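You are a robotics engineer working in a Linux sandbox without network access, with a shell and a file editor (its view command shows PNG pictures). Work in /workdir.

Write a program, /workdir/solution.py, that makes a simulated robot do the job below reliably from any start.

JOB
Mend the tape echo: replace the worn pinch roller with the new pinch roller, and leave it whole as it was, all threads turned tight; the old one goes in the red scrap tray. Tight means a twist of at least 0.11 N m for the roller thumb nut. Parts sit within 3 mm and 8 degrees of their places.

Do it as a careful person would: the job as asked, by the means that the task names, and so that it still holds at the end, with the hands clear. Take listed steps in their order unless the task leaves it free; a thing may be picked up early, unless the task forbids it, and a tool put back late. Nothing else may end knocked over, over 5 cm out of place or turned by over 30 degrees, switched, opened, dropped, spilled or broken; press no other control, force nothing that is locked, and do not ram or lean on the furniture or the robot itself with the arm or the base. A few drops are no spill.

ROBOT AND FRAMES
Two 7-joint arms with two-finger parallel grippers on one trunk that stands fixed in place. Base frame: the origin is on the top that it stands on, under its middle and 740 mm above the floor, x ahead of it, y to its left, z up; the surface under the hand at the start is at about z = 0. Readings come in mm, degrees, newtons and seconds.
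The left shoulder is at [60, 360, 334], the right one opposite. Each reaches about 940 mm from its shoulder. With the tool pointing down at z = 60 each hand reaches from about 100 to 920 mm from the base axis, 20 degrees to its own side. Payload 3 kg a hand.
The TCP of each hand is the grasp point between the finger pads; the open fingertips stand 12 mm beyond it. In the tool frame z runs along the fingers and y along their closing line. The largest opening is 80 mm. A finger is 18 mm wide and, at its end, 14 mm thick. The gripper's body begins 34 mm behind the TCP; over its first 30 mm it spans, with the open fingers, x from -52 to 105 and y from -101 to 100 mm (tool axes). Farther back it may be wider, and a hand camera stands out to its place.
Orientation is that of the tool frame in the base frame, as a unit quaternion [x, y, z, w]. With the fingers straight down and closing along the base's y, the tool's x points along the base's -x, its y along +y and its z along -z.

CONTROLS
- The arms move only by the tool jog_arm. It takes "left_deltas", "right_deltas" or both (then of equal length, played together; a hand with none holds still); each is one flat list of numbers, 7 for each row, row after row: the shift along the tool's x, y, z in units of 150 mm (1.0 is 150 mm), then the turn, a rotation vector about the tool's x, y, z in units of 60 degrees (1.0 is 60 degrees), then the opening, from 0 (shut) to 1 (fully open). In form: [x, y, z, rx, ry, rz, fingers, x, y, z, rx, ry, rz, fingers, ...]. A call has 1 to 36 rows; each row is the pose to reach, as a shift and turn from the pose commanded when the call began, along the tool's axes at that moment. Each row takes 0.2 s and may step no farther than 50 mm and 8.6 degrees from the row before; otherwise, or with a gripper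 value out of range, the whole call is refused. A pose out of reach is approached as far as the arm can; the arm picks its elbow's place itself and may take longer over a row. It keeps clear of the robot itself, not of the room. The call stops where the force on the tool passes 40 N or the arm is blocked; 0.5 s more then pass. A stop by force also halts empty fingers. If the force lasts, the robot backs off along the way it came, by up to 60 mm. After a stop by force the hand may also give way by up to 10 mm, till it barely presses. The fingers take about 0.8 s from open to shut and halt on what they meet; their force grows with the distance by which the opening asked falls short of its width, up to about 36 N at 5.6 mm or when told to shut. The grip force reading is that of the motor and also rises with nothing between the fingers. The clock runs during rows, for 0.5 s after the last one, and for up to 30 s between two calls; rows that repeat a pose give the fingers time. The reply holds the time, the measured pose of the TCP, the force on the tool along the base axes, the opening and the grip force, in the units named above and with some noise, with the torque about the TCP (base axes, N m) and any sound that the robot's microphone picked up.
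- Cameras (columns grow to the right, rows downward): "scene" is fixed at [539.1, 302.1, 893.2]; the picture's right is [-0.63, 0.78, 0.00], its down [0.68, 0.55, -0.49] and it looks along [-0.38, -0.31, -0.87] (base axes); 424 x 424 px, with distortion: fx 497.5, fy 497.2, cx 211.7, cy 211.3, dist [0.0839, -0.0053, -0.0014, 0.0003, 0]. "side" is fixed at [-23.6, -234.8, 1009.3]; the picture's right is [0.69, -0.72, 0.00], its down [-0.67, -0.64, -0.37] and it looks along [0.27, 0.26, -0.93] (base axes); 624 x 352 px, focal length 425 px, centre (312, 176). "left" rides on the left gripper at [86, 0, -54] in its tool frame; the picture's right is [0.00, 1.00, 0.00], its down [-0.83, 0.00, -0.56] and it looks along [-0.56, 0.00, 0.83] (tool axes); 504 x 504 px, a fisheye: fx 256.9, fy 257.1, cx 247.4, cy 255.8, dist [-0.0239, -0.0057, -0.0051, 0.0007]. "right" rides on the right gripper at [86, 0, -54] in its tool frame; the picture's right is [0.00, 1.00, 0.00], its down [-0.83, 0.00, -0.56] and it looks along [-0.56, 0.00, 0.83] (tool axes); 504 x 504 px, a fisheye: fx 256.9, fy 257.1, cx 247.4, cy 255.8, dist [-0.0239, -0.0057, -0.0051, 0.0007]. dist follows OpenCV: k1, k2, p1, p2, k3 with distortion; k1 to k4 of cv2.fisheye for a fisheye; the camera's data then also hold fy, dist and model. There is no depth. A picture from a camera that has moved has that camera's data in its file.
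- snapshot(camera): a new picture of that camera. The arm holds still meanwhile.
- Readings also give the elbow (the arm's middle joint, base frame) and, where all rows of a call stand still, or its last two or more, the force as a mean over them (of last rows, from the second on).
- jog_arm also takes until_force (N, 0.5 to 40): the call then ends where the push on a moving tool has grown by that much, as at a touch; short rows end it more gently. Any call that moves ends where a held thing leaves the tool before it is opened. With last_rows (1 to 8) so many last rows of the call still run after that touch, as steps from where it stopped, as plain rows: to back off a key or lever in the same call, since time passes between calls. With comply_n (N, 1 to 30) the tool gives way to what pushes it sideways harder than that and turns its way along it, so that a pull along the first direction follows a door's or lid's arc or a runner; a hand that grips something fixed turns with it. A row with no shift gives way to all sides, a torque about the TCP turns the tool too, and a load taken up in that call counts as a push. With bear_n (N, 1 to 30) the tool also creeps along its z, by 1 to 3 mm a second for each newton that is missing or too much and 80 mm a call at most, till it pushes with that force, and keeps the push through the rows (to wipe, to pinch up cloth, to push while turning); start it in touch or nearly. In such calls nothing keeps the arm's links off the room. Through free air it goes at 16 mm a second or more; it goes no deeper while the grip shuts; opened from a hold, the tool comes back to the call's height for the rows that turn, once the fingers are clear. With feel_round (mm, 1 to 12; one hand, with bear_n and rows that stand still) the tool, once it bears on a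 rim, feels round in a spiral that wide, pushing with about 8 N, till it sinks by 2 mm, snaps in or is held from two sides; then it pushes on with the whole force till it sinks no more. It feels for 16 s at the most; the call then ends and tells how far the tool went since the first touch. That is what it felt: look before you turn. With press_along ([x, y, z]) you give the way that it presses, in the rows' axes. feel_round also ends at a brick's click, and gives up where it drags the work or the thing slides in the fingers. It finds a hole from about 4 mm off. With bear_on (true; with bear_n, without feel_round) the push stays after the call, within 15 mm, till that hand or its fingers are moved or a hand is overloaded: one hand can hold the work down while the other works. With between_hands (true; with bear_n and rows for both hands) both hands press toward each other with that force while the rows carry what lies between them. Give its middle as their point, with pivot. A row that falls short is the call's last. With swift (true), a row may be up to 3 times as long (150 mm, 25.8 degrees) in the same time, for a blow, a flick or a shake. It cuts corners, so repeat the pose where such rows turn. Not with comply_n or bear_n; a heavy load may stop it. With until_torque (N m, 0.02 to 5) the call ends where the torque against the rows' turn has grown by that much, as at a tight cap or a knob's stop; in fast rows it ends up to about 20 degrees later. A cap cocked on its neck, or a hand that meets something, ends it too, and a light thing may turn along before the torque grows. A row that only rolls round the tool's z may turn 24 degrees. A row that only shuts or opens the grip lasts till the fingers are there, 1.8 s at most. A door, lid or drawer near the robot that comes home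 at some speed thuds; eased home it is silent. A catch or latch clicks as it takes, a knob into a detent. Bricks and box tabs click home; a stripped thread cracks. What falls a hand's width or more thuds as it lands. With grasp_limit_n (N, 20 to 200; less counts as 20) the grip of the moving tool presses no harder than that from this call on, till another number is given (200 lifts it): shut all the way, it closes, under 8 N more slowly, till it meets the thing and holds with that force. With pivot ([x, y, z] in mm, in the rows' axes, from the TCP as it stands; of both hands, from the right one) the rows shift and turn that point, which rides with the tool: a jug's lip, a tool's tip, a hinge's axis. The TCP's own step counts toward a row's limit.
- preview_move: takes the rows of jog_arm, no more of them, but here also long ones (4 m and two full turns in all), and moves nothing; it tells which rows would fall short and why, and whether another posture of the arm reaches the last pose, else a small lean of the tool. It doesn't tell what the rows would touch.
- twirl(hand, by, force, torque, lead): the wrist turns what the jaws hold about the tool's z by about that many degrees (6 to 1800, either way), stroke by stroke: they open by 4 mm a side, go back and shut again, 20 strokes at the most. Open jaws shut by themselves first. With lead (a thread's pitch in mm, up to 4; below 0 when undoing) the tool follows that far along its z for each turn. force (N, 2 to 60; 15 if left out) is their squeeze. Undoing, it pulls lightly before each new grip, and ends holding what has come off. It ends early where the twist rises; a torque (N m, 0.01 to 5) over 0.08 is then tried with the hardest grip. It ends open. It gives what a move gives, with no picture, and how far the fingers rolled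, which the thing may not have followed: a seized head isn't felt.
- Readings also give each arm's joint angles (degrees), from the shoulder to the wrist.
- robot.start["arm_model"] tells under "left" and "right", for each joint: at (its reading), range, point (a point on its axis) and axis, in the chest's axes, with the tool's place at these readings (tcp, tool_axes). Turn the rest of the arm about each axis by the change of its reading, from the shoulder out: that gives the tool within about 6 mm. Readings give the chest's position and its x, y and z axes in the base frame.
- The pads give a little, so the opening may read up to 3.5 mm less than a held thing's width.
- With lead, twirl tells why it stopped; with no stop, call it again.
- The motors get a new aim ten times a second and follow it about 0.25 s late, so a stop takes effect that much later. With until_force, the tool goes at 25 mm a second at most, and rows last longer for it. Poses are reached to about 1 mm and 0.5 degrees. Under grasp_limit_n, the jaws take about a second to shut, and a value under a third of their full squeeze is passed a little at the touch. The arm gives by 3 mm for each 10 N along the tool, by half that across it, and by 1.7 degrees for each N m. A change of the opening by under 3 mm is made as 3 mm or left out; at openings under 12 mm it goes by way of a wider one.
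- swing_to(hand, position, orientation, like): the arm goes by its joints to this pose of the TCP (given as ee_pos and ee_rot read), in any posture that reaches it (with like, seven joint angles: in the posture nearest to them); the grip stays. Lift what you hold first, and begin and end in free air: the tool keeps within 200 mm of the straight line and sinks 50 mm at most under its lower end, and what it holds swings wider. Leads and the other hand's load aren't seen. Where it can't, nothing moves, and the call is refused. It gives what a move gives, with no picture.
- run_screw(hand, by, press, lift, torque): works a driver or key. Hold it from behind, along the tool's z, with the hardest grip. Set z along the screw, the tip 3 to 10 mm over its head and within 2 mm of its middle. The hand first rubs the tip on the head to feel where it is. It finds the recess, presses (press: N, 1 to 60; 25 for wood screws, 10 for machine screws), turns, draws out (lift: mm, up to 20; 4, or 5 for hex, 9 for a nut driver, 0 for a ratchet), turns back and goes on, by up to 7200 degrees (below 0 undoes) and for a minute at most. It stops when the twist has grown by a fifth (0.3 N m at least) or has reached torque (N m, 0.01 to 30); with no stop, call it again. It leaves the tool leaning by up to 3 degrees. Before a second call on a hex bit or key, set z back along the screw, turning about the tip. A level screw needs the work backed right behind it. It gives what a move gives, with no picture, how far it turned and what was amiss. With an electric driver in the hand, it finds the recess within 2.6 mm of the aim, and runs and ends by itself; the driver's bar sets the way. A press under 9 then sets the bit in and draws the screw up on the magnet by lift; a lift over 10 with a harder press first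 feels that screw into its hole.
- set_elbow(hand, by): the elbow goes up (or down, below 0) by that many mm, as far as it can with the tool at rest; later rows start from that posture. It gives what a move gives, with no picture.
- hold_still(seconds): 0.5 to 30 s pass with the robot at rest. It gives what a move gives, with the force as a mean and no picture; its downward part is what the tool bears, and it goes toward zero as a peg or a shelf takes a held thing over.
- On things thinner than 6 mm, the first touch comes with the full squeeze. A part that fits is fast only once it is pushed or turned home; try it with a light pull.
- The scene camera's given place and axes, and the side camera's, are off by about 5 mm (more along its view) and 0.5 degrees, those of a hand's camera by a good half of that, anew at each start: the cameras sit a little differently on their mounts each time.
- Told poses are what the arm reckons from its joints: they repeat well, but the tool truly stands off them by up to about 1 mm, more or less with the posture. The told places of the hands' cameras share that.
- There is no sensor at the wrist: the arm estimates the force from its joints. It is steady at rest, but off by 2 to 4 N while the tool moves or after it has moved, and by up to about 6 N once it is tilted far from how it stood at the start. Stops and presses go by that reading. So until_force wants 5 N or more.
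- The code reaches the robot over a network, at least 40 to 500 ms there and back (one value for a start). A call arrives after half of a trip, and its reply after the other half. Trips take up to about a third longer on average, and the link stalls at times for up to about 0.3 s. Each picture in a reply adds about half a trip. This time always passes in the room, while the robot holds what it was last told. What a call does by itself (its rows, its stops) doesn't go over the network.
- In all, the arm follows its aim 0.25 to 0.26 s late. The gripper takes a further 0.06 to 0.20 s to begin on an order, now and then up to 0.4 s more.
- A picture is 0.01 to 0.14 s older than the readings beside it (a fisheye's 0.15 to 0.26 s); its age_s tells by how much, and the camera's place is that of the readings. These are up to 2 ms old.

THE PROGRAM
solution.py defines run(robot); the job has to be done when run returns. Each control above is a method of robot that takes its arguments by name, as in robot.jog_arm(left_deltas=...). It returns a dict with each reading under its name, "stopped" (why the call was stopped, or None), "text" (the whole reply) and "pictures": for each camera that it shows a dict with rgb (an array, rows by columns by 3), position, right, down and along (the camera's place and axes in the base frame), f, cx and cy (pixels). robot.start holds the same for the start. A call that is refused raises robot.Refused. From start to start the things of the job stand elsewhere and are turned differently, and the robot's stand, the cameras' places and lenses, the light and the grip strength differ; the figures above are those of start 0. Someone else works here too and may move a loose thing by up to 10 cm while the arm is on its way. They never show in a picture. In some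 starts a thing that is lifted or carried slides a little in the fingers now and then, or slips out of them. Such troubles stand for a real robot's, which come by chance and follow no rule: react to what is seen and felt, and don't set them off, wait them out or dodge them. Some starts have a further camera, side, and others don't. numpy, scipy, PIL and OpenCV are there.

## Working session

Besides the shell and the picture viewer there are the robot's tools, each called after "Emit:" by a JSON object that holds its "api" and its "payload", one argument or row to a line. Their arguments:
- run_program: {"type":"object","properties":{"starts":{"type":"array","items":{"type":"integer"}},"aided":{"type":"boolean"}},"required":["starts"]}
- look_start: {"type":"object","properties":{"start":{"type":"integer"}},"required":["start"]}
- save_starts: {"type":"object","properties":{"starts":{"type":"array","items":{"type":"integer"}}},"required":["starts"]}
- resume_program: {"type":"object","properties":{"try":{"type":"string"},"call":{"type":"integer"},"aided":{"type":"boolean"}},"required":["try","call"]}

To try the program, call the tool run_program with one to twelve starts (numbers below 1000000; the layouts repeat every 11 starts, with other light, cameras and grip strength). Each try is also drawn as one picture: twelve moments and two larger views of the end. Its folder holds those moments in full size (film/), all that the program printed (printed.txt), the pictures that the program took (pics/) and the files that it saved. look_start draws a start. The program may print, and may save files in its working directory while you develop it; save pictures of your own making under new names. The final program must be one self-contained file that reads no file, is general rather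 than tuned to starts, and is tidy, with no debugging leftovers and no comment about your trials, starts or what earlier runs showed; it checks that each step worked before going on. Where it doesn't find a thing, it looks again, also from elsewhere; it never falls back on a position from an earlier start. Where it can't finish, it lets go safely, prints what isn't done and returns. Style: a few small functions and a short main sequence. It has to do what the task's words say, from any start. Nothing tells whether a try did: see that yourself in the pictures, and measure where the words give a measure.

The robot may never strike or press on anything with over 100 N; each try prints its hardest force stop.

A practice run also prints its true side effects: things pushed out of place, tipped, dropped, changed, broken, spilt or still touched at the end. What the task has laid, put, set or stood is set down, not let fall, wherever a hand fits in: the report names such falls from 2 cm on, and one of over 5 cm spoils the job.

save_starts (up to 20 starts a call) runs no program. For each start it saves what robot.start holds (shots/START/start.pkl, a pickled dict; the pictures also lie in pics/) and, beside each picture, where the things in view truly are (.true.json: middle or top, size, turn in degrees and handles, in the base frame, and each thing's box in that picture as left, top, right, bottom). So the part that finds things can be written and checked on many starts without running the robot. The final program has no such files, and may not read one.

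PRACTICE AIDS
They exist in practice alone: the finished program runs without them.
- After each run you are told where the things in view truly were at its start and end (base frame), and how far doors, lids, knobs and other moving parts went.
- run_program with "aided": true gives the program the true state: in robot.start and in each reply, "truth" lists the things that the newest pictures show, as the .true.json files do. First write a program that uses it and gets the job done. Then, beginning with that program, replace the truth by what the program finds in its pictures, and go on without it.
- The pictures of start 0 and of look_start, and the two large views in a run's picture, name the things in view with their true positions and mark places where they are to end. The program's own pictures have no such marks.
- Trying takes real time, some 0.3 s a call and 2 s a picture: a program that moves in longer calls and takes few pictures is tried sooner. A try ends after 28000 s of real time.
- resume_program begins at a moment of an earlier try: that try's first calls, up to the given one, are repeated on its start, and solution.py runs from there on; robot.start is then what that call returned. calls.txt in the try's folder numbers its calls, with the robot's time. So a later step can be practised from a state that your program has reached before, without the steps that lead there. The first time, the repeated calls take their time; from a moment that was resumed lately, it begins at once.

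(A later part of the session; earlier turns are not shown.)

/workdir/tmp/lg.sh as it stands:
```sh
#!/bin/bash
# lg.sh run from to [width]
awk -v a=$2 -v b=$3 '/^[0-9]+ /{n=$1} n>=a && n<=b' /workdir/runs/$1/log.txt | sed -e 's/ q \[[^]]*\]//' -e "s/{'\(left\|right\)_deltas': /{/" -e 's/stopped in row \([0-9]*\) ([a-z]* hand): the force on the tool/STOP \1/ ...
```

```bash
cd /workdir; echo 48; tmp/lg.sh 013_start48 85 160 260 | grep -v "^ T" | awk 'NR<30 || NR%8==0'; echo 54; tmp/lg.sh 013_start54 118 210 | grep -E "M |LEG|SEARCH|T new|STOP|grip"; echo 52; tmp/lg.sh 013_start52 20 60 | grep -E "M |LEG|SEARCH|T hood|STOP|grip"
```

```text
48
85 t316 put>travel r {22} [253.5 370.1 63.4] y-147.8 p-0.1 op 37.2 g 40.1 F [-1.8, -0.7, -0.5] 
86 t317 put>travel r {1} [251.8 389.4 62.7] y-148.3 p-0.0 op 37.2 g 40.3 F [-1.2, -0.7, -1.4] 
87 snap right put>aimed>find>find ('find', 'tray', array([252.4, 389.6, 0. , 76.5, 0. , 0. ]), array([264.5, 1.3, 0. , 14.9, 0. , 0. ]))
 M tray 1 views 845 score 0.69 [253.1 386.4 0. 76.3 0. 0. ] err [-0.9 -4.6 -0.7] 0.2s
88 t318 put>travel r {1} [251.8 389.8 63.7] y-148.1 p-0.0 op 37.2 g 40.0 F [-1.7, -0.8, -0.9] 
89 t320 put>travel r {4} [253.9 386.8 37.8] y-148.1 p-0.0 op 37.2 g 39.8 F [-0.6, 1.8, 0.3] 
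90 t322 put>set_down>lower r {10, uf: 6} [253.1 386.3 17.9] y-148.1 p-0.0 op 37.2 g 40.1 F [-0.3, -1.3, 0.9] STOP 10 changed by as much as was asked
91 t323 put>set_down>lower r {2, uf: 6} [253.1 386.6 17.9] y-148.1 p-0.1 op 37.2 g 39.7 F [-1.6, -1.7, 5.6] 
92 t325 let_go>grip r {2} [253.1 386.8 16.2] y-148.1 p-0.0 op 51.3 g 0.1 F [-1.5, 1.0, 3.0] 
93 t326 let_go r {4} [253. 386.3 45. ] y-148.1 p0.1 op 51.3 g 0.0 F [0.0, 0.4, -0.1] 
94 t328 let_go>lift_elbow set_e r {'by': 300} [253. 386.6 45.2] y-148.1 p0.1 op 51.3 g 0.2 F [-1.9, -0.4, -2.4] 
95 snap right find>find ('find', 'worn roller', array([253.1, 386.5, 4. , 76.5, 0. , 0. ]), array([264.5, 1.3, 0. , 14.9, 0. , 0. ]))
 M worn roller 1 views 169 score 0.83 [253.1 387.2 4. 76.5 0. 0. ] err [ 0.1 -0.8 0. 0. ] tilt 0 0.1s
96 t333 next_leg>next_leg>make_way_for>rest r {12} [251. 387.3 339.2] y-148.1 p0.2 op 51.3 g 0.0 F [-3.9, 1.2, -0.6] 
97 t337 next_leg>next_leg>make_way_for>rest swing r {'position': [340, np.float64(-389.016), 620], 'orientation': [0, 1, 0, 0], 'like': [0, -42, 0, 112, 0, 110, 0]} [ 339.9 -389.6 620.1] y0.2 p0.1 op 51.3 g 0.1 F [-0.5, 0.9, 0.9] 
98 preview {27} left hand would fall short: row 17, 18 (row 17: the arm would meet the robot's body; short by 25.0 mm and 0.0 degrees; another posture of the arm reaches the last pose)
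99 preview {27} left hand would fall short: row 17, 18 (row 17: the arm would meet the robot's body; short by 25.0 mm and 0.0 degrees; another posture of the arm reaches the last pose)
100 preview {27} left hand would fall short: row 17, 18 (row 17: the arm would meet the robot's body; short by 25.0 mm and 0.0 degrees; another posture of the arm reaches the last pose)
101 preview {27} left hand would fall short: row 17, 18 (row 17: the arm would meet the robot's body; short by 25.0 mm and 0.0 degrees; another posture of the arm reaches the last pose)
102 preview {27} left hand would fall short: row 16, 17, 18 (row 16: the arm would meet the robot's body; short by 7.0 mm and 0.0 degrees; another posture of the arm reaches the last pose)
103 preview {27} left hand would fall short: row 17, 18, 19, 20 (row 17: the arm would meet the robot's body; short by 13.0 mm and 0.0 degrees; another posture of the arm reaches the last pose)
104 preview {27} left hand would fall short: row 17, 18, 19, 20 (row 17: the arm would meet the robot's body; short by 13.0 mm and 0.0 degrees; another posture of the arm reaches the last pose)
105 preview {27} left hand would fall short: row 17, 18, 19, 20 (row 17: the arm would meet the robot's body; short by 13.0 mm and 0.0 degrees; another posture of the arm reaches the last pose)
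106 preview {28} left hand would fall short: row 17, 18 (row 17: the arm would meet the robot's body; short by 52.0 mm and 0.0 degrees; another posture of the arm reaches the last pose)
107 preview {28} left hand would fall short: row 18, 19 (row 18: the arm would meet the robot's body; short by 77.0 mm and 0.0 degrees; another posture of the arm reaches the last pose)
108 preview {28} left hand would fall short: row 17, 18 (row 17: the arm would meet the robot's body; short by 52.0 mm and 0.0 degrees; another posture of the arm reaches the last pose)
109 preview {27} left hand would fall short: row 18, 19, 20, 21 (row 18: the arm would meet the robot's body; short by 64.0 mm and 0.0 degrees; another posture of the arm reaches the last pose)
110 preview {27} left hand would fall short: row 17, 18, 19 (row 17: the arm would meet the robot's body; short by 13.0 mm and 0.0 degrees; another posture of the arm reaches the last pose)
111 preview {27} left hand would fall short: row 17, 18, 19 (row 17: the arm would meet the robot's body; short by 25.0 mm and 0.0 degrees; another posture of the arm reaches the last pose)
114 preview {26} left hand would fall short: row 16, 17 (row 16: the arm would meet the robot's body; short by 10.0 mm and 0.0 degrees; another posture of the arm reaches the last pose)
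122 preview {34} right hand would fall short: row 14, 15, 16, 17, 18, 19, 20, 21, 22 (row 14: the arm would meet the robot's body; short by 16.0 mm and 2.0 degrees; another posture of the arm reaches the last pose)
130 preview {26} right hand would fall short: row 10, 11, 12, 13, 14, 15, 16 (row 10: the arm would meet the robot's body; short by 24.0 mm and 3.0 degrees; another posture of the arm reaches the last pose)
138 preview {30} left hand would fall short: row 17, 18, 19, 20, 21, 22, 23, 24, 25, 26, 27, 28, 30 (row 17: the arm would meet the robot's body; short by 25.0 mm and 0.0 degrees; another posture of the arm reaches th
146 preview {28} left hand would fall short: row 16, 17, 18, 19, 20, 21, 22, 23 (row 16: the arm would meet the other arm; short by 37.0 mm and 2.0 degrees; another posture of the arm reaches the last pose)
154 preview {33} right hand would fall short: row 11, 12, 13, 14, 15, 16, 17, 18, 19, 20, 21, 22, 23, 24, 25, 26 (row 11: the arm would meet the robot's body; short by 4.0 mm and 0.0 degrees; another posture of the ar
54
 LEG new roller seat left cost 2.50 [ 223.2 -382.1 16.2 -188. 15. ] [ 310.9 0.1 88.2 -200. 15. ] [310.9 0.1 72. 22.5 0. 0. ] 1.5s
 T new roller [283.0, -403.0, 8.0] yaw 10.0 tilt 0 [0.0, 16.0]
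 M new roller 1 views 169 score 0.08 [ 240.2 -385.9 0. -4.3 0. 0. ] err [-42.8 17.1 0. 0. ] tilt 0 <<<< 0.1s
 SEARCH new roller [ 223.2 -382.1 0. -4.3 0. 0. ]
 M new roller 2 views 30009 score 0.93 [ 283.1 -401.4 0. 41.5 0. 0. ] err [0.1 1.6 0. 0. ] tilt 0 1.0s
 M new roller 2 views 40000 score 1.00 [ 283.7 -400.9 10.3 -4.3 2.4 4.5] err [ 0.7 2.1 10.3 0. ] tilt 0 <<<< 1.3s
 LEG new roller seat left cost 1.85 [ 283.7 -400.9 24.3 -172. 0. ] [ 289.8 -165.6 90. -172. 0. ] [ 289.8 -165.6 76. 22.5 0. 0. ] 0.9s
 M new roller 1 views 169 score 0.71 [ 293.4 -401.5 10.3 -4.3 1.7 -7.3] err [10.4 1.5 10.3 0. ] tilt 0 <<<< 0.1s
 LEG new roller seat left cost 1.94 [ 293.4 -401.5 24.3 -164. 0. ] [ 289.8 -165.6 90. -164. 0. ] [ 289.8 -165.6 76. 22.5 0. 0. ] 0.9s
 M new roller 1 views 169 score 0.74 [ 293.9 -399.1 10.3 -4.3 -1.7 -4.5] err [10.9 3.9 10.3 0. ] tilt 0 <<<< 0.1s
165 t428 take>grip l {2} [ 294.2 -399.2 24.2] y-164.0 p-0.4 op 35.7 g 34.2 F [0.9, 0.0, -0.3] 
 T new roller [284.0, -402.0, 8.0] yaw 11.0 tilt 0 [0.0, 16.0]
 T new roller [283.0, -402.0, 22.0] yaw 11.0 tilt 0 [14.0, 30.0]
 T new roller [279.0, -169.0, 122.0] yaw 11.0 tilt 1 [114.0, 130.0]
 M tape echo 1 views 845 score 0.60 [ 289.1 -166.7 0. 22.2 0. 0. ] err [2.6 0.3 0. 0.2] tilt 0 0.2s
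 T new roller [278.0, -169.0, 119.0] yaw 11.0 tilt 1 [111.0, 127.0]
171 t437 put>slide_on>set_down>lower l {20, uf: 6} [ 288.5 -166.8 133.8] y-164.0 p0.1 op 35.7 g 34.1 F [2.2, 0.6, 0.7] STOP 3 changed by as much as was asked
 T new roller [278.0, -169.0, 118.0] yaw 11.0 tilt 1 [109.0, 126.0]
172 t438 put>slide_on>set_down>lower l {19, uf: 6} [ 288.8 -167. 133.7] y-164.0 p0.1 op 35.7 g 34.9 F [0.8, -1.5, 0.4] STOP 3 changed by as much as was asked
 T new roller [278.0, -170.0, 118.0] yaw 11.0 tilt 1 [109.0, 126.0]
 T new roller [283.0, -169.0, 115.0] yaw 10.0 tilt 26 [99.0, 131.0]
 T new roller [282.0, -168.0, 115.0] yaw 10.0 tilt 26 [99.0, 131.0]
 T new roller [282.0, -168.0, 120.0] yaw 10.0 tilt 26 [103.0, 136.0]
 T new roller [286.0, -400.0, 20.0] yaw 11.0 tilt 27 [4.0, 36.0]
177 t464 set_down>lower l {7, uf: 6} [ 294.1 -398.4 31.9] y-164.1 p-0.4 op 35.7 g 33.7 F [0.0, 0.3, 0.6] STOP 4 changed by as much as was asked
 T new roller [286.0, -400.0, 16.0] yaw 11.0 tilt 26 [-1.0, 32.0]
178 t465 set_down>lower l {5, uf: 6} [ 294.6 -398.5 31.7] y-164.1 p-0.2 op 35.7 g 33.2 F [0.7, 1.9, 0.7] STOP 3 changed by as much as was asked
 T new roller [287.0, -400.0, 15.0] yaw 12.0 tilt 26 [-1.0, 31.0]
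179 t466 let_go>grip l {2} [ 294. -398.4 31.7] y-164.1 p-0.2 op 50.8 g 0.0 F [0.7, -1.3, 0.5] 
 T new roller [292.0, -399.0, 8.0] yaw 10.0 tilt 0 [0.0, 16.0]
 M new roller 1 views 169 score 0.76 [ 301.8 -396. 10.3 -4.3 3.9 -6.2] err [ 9.8 3. 10.3 0. ] tilt 0 <<<< 0.1s
 LEG new roller seat left cost 1.92 [ 301.8 -396. 24.3 -148. 0. ] [ 289.1 -166.7 90. -148. 0. ] [ 289.1 -166.7 76. 22.2 0. 0. ] 0.9s
 M new roller 1 views 169 score 0.68 [ 303.2 -393.4 10.3 -4.3 1.6 -6.5] err [11.2 5.6 10.3 0. ] tilt 0 <<<< 0.1s
190 t483 take>grip l {2} [ 303.1 -393.6 24.4] y-148.0 p0.3 op 35.1 g 34.1 F [4.1, 1.7, 0.4] 
 T new roller [293.0, -400.0, 8.0] yaw 11.0 tilt 0 [0.0, 16.0]
 T new roller [293.0, -400.0, 25.0] yaw 11.0 tilt 0 [17.0, 33.0]
 T new roller [279.0, -174.0, 122.0] yaw 11.0 tilt 0 [114.0, 130.0]
 M tape echo 1 views 845 score 0.69 [ 288.4 -166.7 0. 22. 0. 0. ] err [2. 0.3 0. 0. ] tilt 0 0.2s
 T new roller [278.0, -173.0, 118.0] yaw 10.0 tilt 0 [110.0, 127.0]
196 t492 put>slide_on>set_down>lower l {20, uf: 6} [ 287.6 -166.7 134. ] y-148.4 p-0.1 op 34.8 g 34.0 F [2.7, 0.6, -0.2] STOP 3 changed by as much as was asked
 T new roller [277.0, -173.0, 118.0] yaw 10.0 tilt 2 [109.0, 126.0]
197 t493 put>slide_on>set_down>lower l {19, uf: 6} [ 287.6 -166.7 133.8] y-148.4 p-0.1 op 34.8 g 33.9 F [2.5, 0.7, -0.2] STOP 2 changed by as much as was asked
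 T new roller [278.0, -173.0, 117.0] yaw 10.0 tilt 3 [108.0, 126.0]
 T new roller [276.0, -174.0, 88.0] yaw -24.0 tilt 77 [64.0, 113.0]
 T new roller [276.0, -174.0, 119.0] yaw -25.0 tilt 77 [95.0, 144.0]
 T new roller [297.0, -396.0, 24.0] yaw -33.0 tilt 81 [-1.0, 48.0]
202 t509 set_down>lower l {8, uf: 6} [ 302.4 -393.2 37. ] y-148.0 p0.1 op 33.9 g 34.0 F [-0.8, 0.6, 0.0] STOP 4 changed by as much as was asked
 T new roller [297.0, -396.0, 20.0] yaw -33.0 tilt 81 [-4.0, 44.0]
203 t510 set_down>lower l {7, uf: 6} [ 302.7 -393.3 37. ] y-148.0 p0.1 op 33.9 g 34.0 F [0.7, 0.0, 2.1] STOP 3 changed by as much as was asked
 T new roller [298.0, -397.0, 20.0] yaw -33.0 tilt 81 [-4.0, 44.0]
204 t512 clear_hands>lower l {11, uf: 6} [ 302.5 -393.4 37. ] y-148.0 p0.2 op 33.9 g 34.5 F [1.0, -0.4, 0.6] STOP 3 changed by as much as was asked
 T new roller [297.0, -397.0, 20.0] yaw -33.0 tilt 81 [-4.0, 44.0]
205 t513 clear_hands>lower l {11, uf: 6} [ 302.7 -393.4 37. ] y-148.0 p0.2 op 33.9 g 33.6 F [1.4, 0.0, 2.3] STOP 3 changed by as much as was asked
 T new roller [298.0, -397.0, 20.0] yaw -33.0 tilt 81 [-4.0, 44.0]
206 t514 clear_hands>grip l {2} [ 302.7 -393.4 36.9] y-148.0 p0.2 op 48.1 g 0.1 F [1.8, -0.1, 1.7] 
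 T new roller [292.0, -393.0, 18.0] yaw 123.0 tilt 90 [0.0, 37.0]
52
 M hood 1 views 845 score 0.94 [230.2 -31.1 62. -17.2 0. 0. ] err [-0.8 -0.1 -1. -0.2] tilt 0 0.2s
25 t51 take>grip l {2} [230.5 -31.3 137.2] y-16.0 p0.3 op 21.1 g 41.6 F [1.5, 2.0, 1.7] 
 T hood [231.0, -31.0, 102.0] yaw -107.0 tilt 0 [63.0, 140.0]
27 t54 let_go>grip l {2} [230.5 -31.4 197.3] y-16.0 p0.1 op 36.0 g 0.2 F [-0.7, -0.3, -0.4] 
 SEARCH hood [230.5 -31.4 0. -17.2 0. 0. ]
 M hood 2 views 30009 score 0.94 [231.1 -32.2 62. -16.8 0. 0. ] err [ 0.1 -1.2 -2. 0.2] tilt 0 1.6s
 M hood 2 views 40000 score 0.75 [240.1 -33. 64.7 -9.2 -1.6 -16.3] err [ 9.1 -2. 0.7 7.8] tilt 0 <<<< 1.9s
 LEG hood aside left cost 0.62 [231.1 -32.2 137. -16. 0. ] [ 220. -190. 75. -16. 0.] [ 220. -190. 0. -16.8 0. 0. ] 1.3s
 M hood 1 views 845 score 0.90 [230.6 -31.9 62. -17.2 0. 0. ] err [-0.4 -0.9 -2. -0.2] tilt 0 0.1s
45 t75 take>grip l {2} [230.4 -31.8 136.6] y-16.2 p-0.1 op 21.1 g 42.2 F [0.4, 0.4, -0.3] 
 T hood [231.0, -32.0, 102.0] yaw -107.0 tilt 0 [63.0, 140.0]
 T hood [230.0, -32.0, 168.0] yaw -107.0 tilt 0 [129.0, 206.0]
 T hood [220.0, -190.0, 116.0] yaw -107.0 tilt 0 [77.0, 155.0]
 T hood [221.0, -190.0, 116.0] yaw -107.0 tilt 0 [77.0, 155.0]
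 T hood [220.0, -191.0, 64.0] yaw -107.0 tilt 0 [26.0, 103.0]
 T hood [221.0, -191.0, 38.0] yaw -107.0 tilt 0 [0.0, 77.0]
51 t86 let_go>grip l {2} [ 220.4 -190.4 72. ] y-15.9 p-0.2 op 36.1 g 0.1 F [-0.7, 0.6, 1.0] 
 M hood 1 views 845 score 0.98 [ 220.1 -190.2 0. -17. 0. 0. ] err [-0.9 0.8 0. -0. ] tilt 0 0.1s
 LEG thumb nut aside left cost 0.01 [223.4 -30. 114.5 -16. 0. ] [307.1 -40.2 85.5 -16. 0. ] [307.1 -40.2 72. -17.2 0. 0. ] 0.1s
 M thumb nut 1 views 169 score 0.80 [224.6 -29.6 101. -17.2 0. 0. ] err [-0.4 0.4 0. 0. ] tilt 0 0.1s
```

```bash
cd /workdir; ls; cat mk.sh; wc -l src/*; cat src/a_head.py src/b_things.py
```

```text
__pycache__
kin.py
lib0.py
mk.sh
pics
probe.py
runs
shots
solution.py
src
src_old
start0
tmp
viz.py
#!/bin/bash
# usage: mk.sh dev|final [extra file]
cd /workdir
case $1 in
 dev) cat src/[a-h]_*.py src/y_dev.py $2 > solution.py;;
 final) cat src/[a-h]_*.py > solution.py;;
esac
python -m py_compile solution.py && wc -l solution.py
   67 src/a_head.py
   73 src/b_things.py
   64 src/c_sight.py
  134 src/d_arm.py
   80 src/e_bench.py
  106 src/f_find.py
  102 src/g_plan.py
  146 src/h_job.py
   78 src/y_dev.py
  850 total
"""Replace the pinch roller of a tape echo.

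Lengths are in mm and angles in degrees, in the base frame. A hand's pose is
[x, y, z, yaw, pitch]. A thing's place is [x, y, z, yaw, lean about x, lean about y],
where z is its foot's height before it leans about its middle.
The machine's origin lies under the roller's spindle, with x toward its back.
"""
from collections import namedtuple
from contextlib import suppress

import cv2
import numpy as np
from scipy.ndimage import maximum_filter1d
from scipy.spatial.transform import Rotation

DECK, COVER, SPINDLE_TOP, TRAY_FLOOR = 62, 72, 110, 4
LEAD, TIGHT = 1.0, 0.16
TRAVEL, PLAY = 145, 14
REST_POSTURE = [0, -42, 0, 112, 0, 110, 0]
UP = np.array([0, 0, 1.0])


class Trouble(Exception):
    """A step did not work."""


def wrapped(angle, period=360):
    return (angle + period / 2) % period - period / 2


def apart(a, b):
    return np.hypot(a[..., 0] - b[..., 0], a[..., 1] - b[..., 1])


def excess(amount):
    return np.maximum(0, amount) ** 2


def lattice(*values):
    return np.stack(np.meshgrid(*values, indexing="ij"), -1).reshape(-1, len(values)).astype(float)


def raised(pose, z):
    return np.array([*pose[:2], z, *pose[3:]])


def tool_axes(pose):
    """The fingers point down, leaning toward the heading yaw by pitch; the camera trails."""
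    return Rotation.from_euler("ZY", pose[..., 3:] * [1, -1] + [0, 180], degrees=True)


def attitude(place):
    lean = Rotation.from_rotvec(place[..., [4, 5, 5]] * [1, 1, 0], degrees=True)
    return lean * Rotation.from_rotvec(place[..., 3:4] * UP, degrees=True)


def leaning(place):
    return np.hypot(place[4], place[5])


def beside(place, x, y, z):
    """The place at x, y in the frame of an upright thing, at the height z."""
    return np.array([*(place[:2] + attitude(place).apply([x, y, 0])[:2]), z, place[3], 0, 0])


def middle(thing, place):
    return place[..., :3] + thing.height / 2 * UP


# ---------------------------------------------------------------- the things

# red over green, green over blue, and lightness against the surroundings
GREEN, RED, BRASS, RUST = (-0.65, 0.62, 0), (0.95, 0.1, 0), (0.33, 0.88, 0.1), (0.52, 0.76, 0)
BLACK, STEEL, WHITE = (0.05, 0.05, -0.25), (0.05, 0.25, 0.1), (0.08, 0.25, 0.2)


class Thing:
    """Boxes (x0, x1, y0, y1, top) that it fills, and a sketch of its edges. A part also has a
    width in the fingers, the TCP's height over its foot, and its foot's height on the machine."""

    def __init__(self, name, boxes, sketch=(), width=0, grip=0, seat=0, round=False):
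        self.name, self.boxes, self.sketch = name, np.array(boxes), np.array([row for rows in sketch for row in rows])
        self.width, self.grip, self.seat, self.round = width, grip, seat, round
        self.height, self.size = self.boxes[:, 4].max(), 1.5 * np.abs(self.boxes[:, :4]).max()


def polyline(*corners):
    return np.vstack([np.linspace(a, b, 7, endpoint=False) for a, b in zip(corners, corners[1:])] + [corners[-1]])


def oblong(x0, x1, y0, y1):
    return polyline((x0, y0, 0), (x1, y0, 0), (x1, y1, 0), (x0, y1, 0), (x0, y0, 0))


def circle(radius, count=24):
    angles = np.linspace(0, 2 * np.pi, count + 1)
    return radius / np.cos(np.pi / count) * np.c_[np.cos(angles), np.sin(angles), 0 * angles]


def strokes(line, colour, face, wall=0):
    """For each piece of an edge: its ends, a spot farther in, the normals of its two faces, the spot's colour."""
    a, b = line[:-1], line[1:]
    spots = 0.36 * (a + b) + 0.28 * a.mean(axis=0)
    return np.stack(np.broadcast_arrays(a, b, spots, wall * np.cross(b - a, UP), face, colour), axis=1)


def prism(outline, foot, top, colour):
    return np.vstack([strokes(outline + z * UP, colour, up * UP, top - foot) for z, up in {foot: -1, top: 1}.items()])


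def disc(name, radius, height, colour, hubs, **handling):
    sketch = [prism(circle(radius), 0, height, colour), prism(circle(3.3, 8), height, height, BLACK),
              *[prism(circle(hub, 16), height, height, BRASS) for hub in hubs]]
    return Thing(name, [(*0.9 * radius * np.array([-1, 1, -1, 1]), height)], sketch, round=True, **handling)


NUT = disc("thumb nut", 13, 12, STEEL, [], width=24, grip=13.5, seat=101)
WASHER = disc("washer", 14, 8, WHITE, [], width=26, grip=13.5, seat=92)
WORN = disc("worn roller", 18.5, 16, RUST, [9], width=37, grip=14, seat=76)
NEW = disc("new roller", 18.5, 16, BLACK, [9], width=37, grip=14, seat=76)
HOOD = Thing("hood", [(-38, 38, -46, 46, 61), (-10, 10, -10, 10, 76)],
             [prism(oblong(-37, 37, -45, 45), 0, 59, GREEN), prism(circle(10.5, 16), 59, 76, BLACK)],
             width=22, grip=75, seat=DECK)
MACHINE = Thing("tape echo",
                [(-65, 121, -73, 202, DECK), (59, 107, -14, 184, COVER), (-27, 39, -42, 42, 68), (-80, -60, 35, 155, 45),
                 (0, 17, 66, 180, 80), (33, 39, 57, 63, 80), (33, 39, 183, 189, 80), (22, 28, -3, 3, 95),
                 (-3, 3, -3, 3, SPINDLE_TOP)],
                [prism(oblong(-65, 121, -73, 202), DECK, DECK, STEEL), prism(oblong(-59, 115, -67, 196), DECK, DECK, STEEL),
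                 prism(oblong(59, 106.5, -14, 183.5), DECK, COVER, RUST), prism(oblong(-26.5, 39, -41.5, 41.5), DECK, 68, STEEL)])
TRAY = Thing("tray", [(-51, 51, -51, 51, TRAY_FLOOR), (50, 55, -55, 55, 35), (-55, -50, -55, 55, 35),
                      (-55, 55, 50, 55, 35), (-55, 55, -55, -50, 35)],
             [prism(oblong(-55, 55, -55, 55), 0, 34, RED), prism(oblong(-51, 51, -51, 51), 34, TRAY_FLOOR, RED)])
LEAFLET = Thing("leaflet", [(0.73 * (top - 30), 210, -212, 212, top) for top in range(30, 271, 30)],
                [strokes(polyline((193, -210, 265), (0, -210, 0), (0, 0, 0), (0, 210, 0), (193, 210, 265)), WHITE, UP)])
PAD = polyline((-8.5, 41.4, -9.8), (-8.5, 49, -9.8), (-8.5, 49, 4.3), (10.3, 49, 4.3), (10.3, 41.4, 4.3))
PADS = Thing("open finger pads", [(0, 0, 0, 0, 0)], [strokes(PAD * [1, side, 1], BLACK, (-1, 0, 0)) for side in (1, -1)])
TRUNK = Thing("trunk", [(-120, 64, -25, 25, 107), (-45, 45, -45, 45, 50), (-80, 20, -22, 22, 900)])
ARM_BASE = Thing("arm base", [(-100, 75, -100, 100, 80), (-70, 70, -70, 70, 420)])
CLUTTER = Thing("piece of something else", [(-15, 15, -15, 15, 100)])
ON_COVER = {NUT: 15, WASHER: 75, WORN: 145, NEW: 145}
```

```bash
cd /workdir; cat src/c_sight.py src/d_arm.py
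```

```text
# ---------------------------------------------------------------- seeing

def blur(image, sigma):
    return cv2.GaussianBlur(image, (0, 0), sigma)


class View:
    """A hand camera's picture as maps of edge direction and of colour, both freed of the lighting."""

    def __init__(self, picture, shift):
        self.lens, self.eye = picture, picture["position"] + shift
        self.axes = np.array([picture["right"], picture["down"], picture["along"]])
        rgb = blur(picture["rgb"].astype(np.float32), 1)
        dx, dy = cv2.Sobel(rgb, -1, 1, 0), cv2.Sobel(rgb, -1, 0, 1)
        xx, yy, xy = (dx * dx).sum(axis=2), (dy * dy).sum(axis=2), (dx * dy).sum(axis=2)
        usual = cv2.dilate(xx + yy, np.ones((3, 3))) + 3 * np.median((xx + yy)[100:400, 100:400])
        self.edges = np.dstack([(xx - yy) / usual, 2 * xy / usual])
        white_gripper = np.median(rgb[460:490, 200:300], axis=(0, 1))
        levels = np.log(rgb * white_gripper.mean() / white_gripper + 4)
        tint, light = -np.diff(levels, axis=2), levels.mean(axis=2)
        self.colours = np.dstack([tint / np.sqrt((tint ** 2).sum(axis=2, keepdims=True) + 0.1),
                                  0.3 * np.tanh(2 * (light - blur(light, 20)))])

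    def pixels(self, points):
        x, y, z = np.moveaxis(np.float32((points - self.eye) @ self.axes.T), -1, 0)
        lens, r = self.lens, np.hypot(x, y) + 1e-6
        angle = np.arctan2(r, z)
        scale = angle * np.polyval(np.float32([*lens["dist"][::-1], 1]), angle ** 2) / r
        return np.float32(np.stack([lens["f"] * x * scale + lens["cx"], lens["fy"] * y * scale + lens["cy"]], -1))

    def colours_at(self, points):
        return cv2.remap(self.colours, self.pixels(points), None, cv2.INTER_LINEAR, borderValue=(9, 9, 9))

    def likeness(self, thing, places, sigma):
        """For each place, how well the edges and colours of the thing would fit the picture."""
        axes, middles = attitude(places).as_matrix(), middle(thing, places)
        points = thing.sketch[:, :3] - thing.height / 2 * UP
        eyes = np.einsum("ni,nij->nj", self.eye - middles, axes)
        wall, face = (eyes @ thing.sketch[:, k].T > np.sum(points[:, 0] * thing.sketch[:, k], axis=1) for k in (3, 4))
        a, b, spots = (points[:, k] @ axes.transpose(0, 2, 1) + middles[:, None] for k in range(3))
        a, b = self.pixels(a), self.pixels(b)
        edges = cv2.remap(blur(self.edges, sigma), (a + b) / 2, None, cv2.INTER_LINEAR) * np.hypot(1, sigma / 1.2)
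        x, y = np.moveaxis(b - a, -1, 0)
        along = (edges[..., 0] * (y * y - x * x) - edges[..., 1] * 2 * x * y) / (x * x + y * y + 1e-6)
        alike = np.exp(-((self.colours_at(spots) - thing.sketch[:, 5]) ** 2).sum(axis=2) / 0.2)
        return np.average(along, 1, (wall | face) + 1e-9) + 0.5 * np.average(alike, 1, face + 1e-9)


def match(views, thing, seeds, spread, shunned=()):
    """Climb from the best seeds to the score and place that two of the views agree on most."""
    def scores(places, sigma):
        batches = np.array_split(places, len(places) // 3000 + 1)
        each = [np.concatenate([view.likeness(thing, batch, sigma) for batch in batches]) for view in views]
        penalty = sum(cost * (np.linalg.norm(middle(thing, places) - point, axis=1) < 9) for cost, point in shunned)
        return np.sort(each, axis=0)[-2:].mean(axis=0) - penalty

    best, chance = seeds[np.argsort(-scores(seeds, 2))[:16]], np.random.default_rng(0)
    for sigma, size in zip((2, 2, 1, 1, 1, 0.5, 0.5, 0.5, 0.5, 0.5), 0.73 ** np.arange(10)):
        tries = np.concatenate([[best], best + size * chance.normal(size=(40, *best.shape)) * spread])
        found = scores(tries.reshape(-1, 6), sigma).reshape(len(tries), -1)
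        best = tries[found.argmax(axis=0), np.arange(len(best))]
    return found.max(), best[found.max(axis=0).argmax()]


# ---------------------------------------------------------------- the arms

def filled(way, step, turn):
    """The poses after the first, with more between them so that no step is too long."""
    poses = []
    for a, b in zip(way, way[1:]):
        count = max(1, np.linalg.norm((b - a)[:3]) / step, np.linalg.norm((b - a)[3:]) / turn)
        poses += list(np.linspace(a, b, int(np.ceil(count)) + 1)[1:])
    return poses


class Arm:
    def __init__(self, robot, side):
        model = robot.start["arm_model"][side]
        self.robot, self.side, self.reply = robot, side, robot.start
        self.shoulder = np.add(robot.start["chest position"], model["point"][0])
        self.roll_sign = -np.sign(np.dot(model["axis"][6], model["tool_axes"][2]))
        self.roll_range = model["range"][6]
        self.opening, self.resting, self.heard, self.camera_shift = 80, False, "", np.zeros(3)
        self.take_reading()

    def read(self, name):
        return np.asarray(self.reply[f"{self.side}_{name}"], float)

    def bearing(self, place):
        return np.degrees(np.arctan2(place[1] - self.shoulder[1], place[0] - self.shoulder[0]))

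    def take_reading(self):
        """Go on from the measured pose; the wrist joint tells the yaw's whole turns."""
        place, self.axes = self.read("ee_pos"), Rotation.from_quat(self.read("ee_rot"))
        x, y, _ = self.axes.as_matrix().T
        about = self.bearing(place) + self.roll_sign * self.read("joint angles")[6]
        yaw = about + wrapped(np.degrees(np.arctan2(-y[0], y[1])) - about)
        self.pose = np.array([*place, yaw, -np.degrees(np.arcsin(x[2]))])

    def rows(self, poses):
        rows, last = [], np.zeros(3)
        for pose in poses:
            turn = (self.axes.inv() * tool_axes(pose)).as_rotvec(degrees=True)
            if np.linalg.norm(turn - last) > 180:
                turn *= 1 - 360 / np.linalg.norm(turn)
            shift, last = self.axes.inv().apply(pose[:3] - self.pose[:3]), turn
            rows += [*shift / 150, *turn / 60, self.opening / 80]
        return {f"{self.side}_deltas": [float(v) for v in rows]}

    def call(self, control, **arguments):
        self.reply = getattr(self.robot, control)(**arguments)
        self.resting = False
        self.heard += str(self.reply.get("heard", ""))
        self.take_reading()
        return self.reply["stopped"] or ""

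    def follow(self, way, step=25, **options):
        """Move through the poses; False if the hand was stopped or fell short."""
        poses = filled([self.pose, *way], step, 7.5)
        for i in range(0, len(poses), 22):
            batch = poses[i:i + 22]
            stopped = self.call("jog_arm", **self.rows(batch), **options)
            if stopped or np.linalg.norm(self.pose[:3] - batch[-1][:3]) > 5:
                return False
            self.pose = (self.pose + batch[-1]) / 2
            self.axes = Rotation.concatenate([self.axes, tool_axes(batch[-1])]).mean()
        return True

    def lower(self, pose, step=5, force=12):
        """Feel the way to a pose; False if the hand met something. A first stop may be false."""
        for _ in range(2):
            if self.follow([pose], step, until_force=force):
                return True
            if "changed by" not in (self.reply["stopped"] or ""):
                break
        return False

    def press(self, force, **options):
        """Bear down, then ease off: under load the hand would spring on as it opens."""
        self.call("jog_arm", **self.rows([self.pose] * 8), bear_n=force, **options)
        if self.read("finger_force") > 10:
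            self.call("jog_arm", **self.rows([self.pose] * 10), bear_n=2, comply_n=3)

    def grip(self, opening):
        self.opening = opening
        self.follow([self.pose, self.pose])

    def holds(self, part):
        return self.opening == 0 and self.read("finger_force") > 10 and -4 < self.read("opening") - part.width < 2.5

    def can_follow(self, way):
        poses = filled([self.pose, *way], 30, 10)
        poses = poses[::-(len(poses) // 36 + 1)][::-1]
        return "short" not in self.robot.preview_move(**self.rows(poses))["text"]

    def strain(self, poses):
        """0 for an easy pose, growing toward the ends of the reach and the wrist's roll."""
        along = tool_axes(poses).apply(UP)
        wrist = poses[:, :3] - 207 * along - self.shoulder
        depth = np.sum(wrist * along, axis=1)
        span = np.hypot(np.linalg.norm(wrist - depth[:, None] * along, axis=1) - 88, depth)
        roll = self.roll_sign * (poses[:, 3] - self.bearing(poses[0]))
        spare = np.minimum(roll - self.roll_range[0], self.roll_range[1] - roll)
        return excess((330 - span) / 80) + excess((span - 630) / 65) + excess((40 - spare) / 25)

    def across(self, start, goal):
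        """Closely spaced poses from start to goal, bent round the arm's own base."""
        poses = np.array([start, *filled([start, goal], 20, 7)])
        offset = poses[:, :2] - self.shoulder[:2]
        radius = np.linalg.norm(offset, axis=1)
        least = np.linspace(min(radius[0], 340), min(radius[-1], 340), len(poses))
        poses[:, :2] += offset * np.maximum(0, least / radius - 1)[:, None]
        return poses

    def lift_elbow(self):
        """The elbow wanders sideways over many moves, toward the walls and the trunk."""
        with suppress(self.robot.Refused):
            self.call("set_elbow", hand=self.side, by=300)

    def rest(self):
        """Stand high in front of the own shoulder, out of the other arm's way."""
        if not self.resting:
            self.follow([raised(self.pose, max(self.pose[2], 340))])
            self.call("swing_to", hand=self.side, position=[340, 1.08 * self.shoulder[1], 620],
                      orientation=[0, 1, 0, 0], like=REST_POSTURE)
            self.resting = True

    def look(self):
        return View(self.robot.snapshot(camera=self.side)["pictures"][self.side], self.axes.apply(self.camera_shift))

    def calibrate(self):
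        """At rest, learn from the open fingers in its picture how the camera sits on its mount."""
        tcp = np.array([*self.pose[:4], 0, 0])
        seeds = tcp + lattice(*[np.arange(-9, 10, 1.5)] * 3, [0], [0], [0])
        _, seen = match([self.look()], PADS, seeds, [1.5, 1.5, 1.5, 0, 0, 0])
        self.camera_shift = self.axes.inv().apply((tcp - seen)[:3])
```

```bash
cd /workdir; cat src/e_bench.py src/f_find.py
```

```text
# ---------------------------------------------------------------- what is known of the table

class Bench:
    def __init__(self, robot):
        self.robot, self.arms = robot, [Arm(robot, "left"), Arm(robot, "right")]
        self.places, self.misses = {}, []
        self.fixtures = [(TRUNK, np.zeros(6))] + [(ARM_BASE, np.r_[arm.shoulder[:2], 0, 0, 0, 0]) for arm in self.arms]

    def gaps(self, points, but):
        """For each box near the points: the height of its top, and how far beside it each point lies."""
        low, high = points.reshape(-1, 3).min(axis=0), points.reshape(-1, 3).max(axis=0)
        for thing, place in [*self.places.items(), *self.fixtures]:
            if thing is not but and apart(place, np.clip(place[:3], low, high)) < thing.size + 30:
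                local = (points - place[:3]) @ attitude(place).as_matrix()
                for x0, x1, y0, y1, top in thing.boxes:
                    yield place[2] + top, apart(local, np.clip(local[..., :2], (x0, y0), (x1, y1)))

    def clearance(self, points, but=None, floor=0):
        """How far each point is from all that stands higher than the floor."""
        room = np.full(points.shape[:-1], 999.0)
        for top, gap in self.gaps(points, but):
            if top > floor + 1:
                room = np.minimum(room, np.hypot(gap, np.maximum(0, points[..., 2] - top)))
        return room

    def heights(self, points, but, margin=0, limit=99):
        """How high the things stand within a margin round each point."""
        heights = np.zeros(points.shape[:-1])
        for top, gap in self.gaps(points, but):
            if top < limit:
                heights[(gap <= margin) & (heights < top)] = top
        return heights

    def seat(self, part):
        return beside(self.places[MACHINE], 6 if part is HOOD else 0, 0, part.seat)

    def on_cover(self, part):
        return beside(self.places[MACHINE], 83, ON_COVER[part], COVER)

    def on_spindle(self, place):
        return apart(place, self.places[MACHINE]) < 5 and place[2] > COVER

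    def make_way_for(self, arm):
        for other in self.arms:
            if other is not arm:
                other.rest()


def hand_points(poses, opening, held=None):
    """For each pose, points on the fingers, the body, its two attachments, the wrist and the load."""
    pad = opening / 2
    load = [] if held is None else [held.width / 2] if held.round else [20, 40, 60]
    points = np.vstack([
        lattice([-9, 0, 9], [-pad - 14, -pad - 2, pad + 2, pad + 14], [11, 0]),
        lattice([-10, 10], [-pad - 21, pad + 21], [-15]), lattice([-11, 11], [-pad - 28, pad + 28], [-25]),
        lattice([-22, 22], np.linspace(-101, 101, 13), [-34, -50, -70, -110]),
        lattice([-52], [-16, 0, 16], [-42, -54, -66, -80]), lattice([-37], [-16, 16], [-42]),
        lattice([50, 70, 88, 105], [-14, 14], [-49, -64, -78]),
        *[circle(radius, 16) + z * UP for radius, z in [(48, -110), (62, -170), (62, -240)]],
        *[circle(radius, 16) + held.grip * UP for radius in load]])
    return points @ tool_axes(poses).as_matrix().transpose(0, 2, 1) + poses[:, None, :3]


def way_between(bench, arm, start, goal, held=None):
    """Poses from over the start to over the goal: high when empty, low with a load."""
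    poses = arm.across(start, goal)
    points = hand_points(poses, arm.opening, held)
    needed = poses[:, 2] + (bench.heights(points, held, PLAY, limit=300) + PLAY - points[..., 2]).max(axis=1)
    poses[:, 2] = np.maximum(maximum_filter1d(needed, 3), held.grip + 24 if held else np.maximum(poses[:, 2], TRAVEL))
    poses[0, 2] = max(poses[0, 2], start[2])
    return list(poses)


def travel(bench, arm, goal, held=None):
    """Go over everything in the way, to stand over the goal."""
    bench.make_way_for(arm)
    way = way_between(bench, arm, arm.pose, goal, held)
    return arm.follow(way[:1], step=15) and arm.follow(way[1:])


# ---------------------------------------------------------------- finding things

def views_over_table(bench):
    left, right = bench.arms
    for arm, x, y in (left, 390, 300), (left, 390, 0), (right, 390, -300), (right, 260, -60), (right, 460, -520), (left, 280, 130):
        bench.make_way_for(arm)
        arm.follow([raised(arm.pose, max(arm.pose[2], 400)), np.array([x, y, 400, 0, -20])], step=40)
        yield arm.look()


def views_round(bench, arm, place):
    frame = np.array([*place[:3], arm.bearing(place), 0, 0])
    for x, y in (60, 70), (60, -70), (-60, 0), (180, 0), (60, 190), (60, -190):
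        pose = np.array([*beside(frame, x, y, 200)[:4], -20])
        if arm.can_follow(way_between(bench, arm, arm.pose, pose)) and travel(bench, arm, pose):
            yield arm.look()
    yield from views_over_table(bench)


def recognise(thing, views, further, best_guess):
    """Take further views until the best guess is convincing; with more views, a weaker one will do."""
    while True:
        if len(views) > 1:
            score, place = best_guess()
            if score > 0.68 - 0.04 * len(views):
                return place
        views.append(next(further, None))
        if views[-1] is None:
            raise Trouble(f"the {thing.name} is nowhere to be seen")


def strewn(bench, thing, about, reach, leans):
    """Random places round about, where the thing would rest on what is under it, leaning by the angles given."""
    chance = np.random.default_rng(0)
    places = about * [1, 1, 0, 1, 0, 0] + chance.normal(size=(len(leans), 6)) * [reach, reach, 0, 10 if thing is MACHINE else 90, 1, 1]
    downhill = np.cross(places[:, [4, 5, 5]], UP) / np.hypot(places[:, 4:5], places[:, 5:])
    places[:, 4:] = leans[:, None] * np.cross(UP, downhill)[:, :2]
    radius, cos, sin = thing.size / 1.35, np.cos(np.radians(leans)), np.sin(np.radians(leans))
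    lowest = places[:, :3] + downhill * (radius * cos * (leans > 0))[:, None]
    places[:, 2] = bench.heights(lowest, thing) * bool(thing.width) + radius * sin + thing.height / 2 * (cos - 1)
    return places


def search(bench, arm, thing):
    """Look from several sides for a thing that has gone astray; a part may lean or lie on its side."""
    about, views = bench.places[thing], []
    shunned = bench.misses + [(1, middle(other, place)) for other, place in bench.places.items() if other.round and other is not thing]

    def best_guess():
        reach = 30 * len(views)
        flat = strewn(bench, thing, about, 1.5 * reach, np.zeros(30000))
        if not thing.width:
            return match(views, thing, flat, [4, 4, 0, 2, 0, 0])
        seated = bench.seat(thing) + lattice([-3, 0, 3], [-3, 0, 3], [0, 6] if thing is NUT else [0], [0], [0], [0])
        score, place = match(views, thing, np.vstack([flat, seated]), [2, 2, 0, 4, 0, 0], shunned)
        tipped = strewn(bench, thing, about, reach, np.minimum(np.linspace(5, 130, 40000), 90))
        other_score, other = match(views, thing, tipped, [2, 2, 2, 4, 5, 5], shunned)
        return (other_score, other) if other_score > score + 0.06 else (score, place)

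    bench.places[thing] = recognise(thing, views, views_round(bench, arm, about), best_guess)


def find(bench, arm, thing):
    """See where exactly a thing is, from where the hand stands; search if it isn't there."""
    place, span = bench.places[thing], range(-12, 13, 2)
    turn, lean = 0 if thing.round else 1.5, 3 if leaning(place) else 0
    seeds = place + lattice(span, span, [0], turn * np.arange(-4, 5, 2) if turn else [0], [0], [0])
    score, place = match([arm.look()], thing, seeds, [1.5, 1.5, 0, turn, lean, lean])
    if score > 0.42:
        bench.places[thing] = place
    else:
        search(bench, arm, thing)
    return bench.places[thing]


def clutter(bench, views):
    """Places on a grid where no known thing stands, yet no view shows the table's colour, the commonest one."""
    grid = lattice(np.arange(-10, 740, 10), np.arange(-800, 790, 10), [0]).reshape(75, -1, 3)
    covered = bench.clearance(grid) > 30
    for view in views:
        tints = view.colours_at(grid)[..., :2]
        some = tints[5:55:2, 25:-25:2].reshape(-1, 2)
        table = some[(apart(some[:, None], some) < 0.12).sum(axis=1).argmax()]
        covered &= apart(tints, table) > 0.25
    return [np.r_[point, 0, 0, 0] for point in grid[1::3, 1::3][blur(np.float32(covered), 1)[1::3, 1::3] > 0.3]]


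def survey(bench):
    """Find all that matters from high above. The hood shows where the machine is."""
    for arm in bench.arms:
        arm.rest()
        arm.calibrate()
    further = views_over_table(bench)
    views = [next(further) for _ in range(3)]

    def locate(thing, seeds):
        bench.places[thing] = recognise(thing, views, further, lambda: match(views, thing, seeds, [4, 4, 0, 3, 0, 0]))

    for thing, z, step, yaws in ((HOOD, DECK, 12, range(-90, 90, 15)), (TRAY, 0, 12, range(0, 90, 15)),
                                 (NEW, 0, 5, [0]), (LEAFLET, 0, 12, range(-90, 91, 6))):
        locate(thing, lattice(range(40, 700, step), range(-700, 700, step), [z], yaws, [0], [0]))
    locate(MACHINE, np.array([beside(bench.places[HOOD] + [0, 0, 0, turn, 0, 0], -6, 0, 0) for turn in (0, 180)]))
    bench.places.update({part: bench.seat(part) for part in (HOOD, NUT, WASHER, WORN)})
    bench.fixtures += [(CLUTTER, place) for place in clutter(bench, views)]
```

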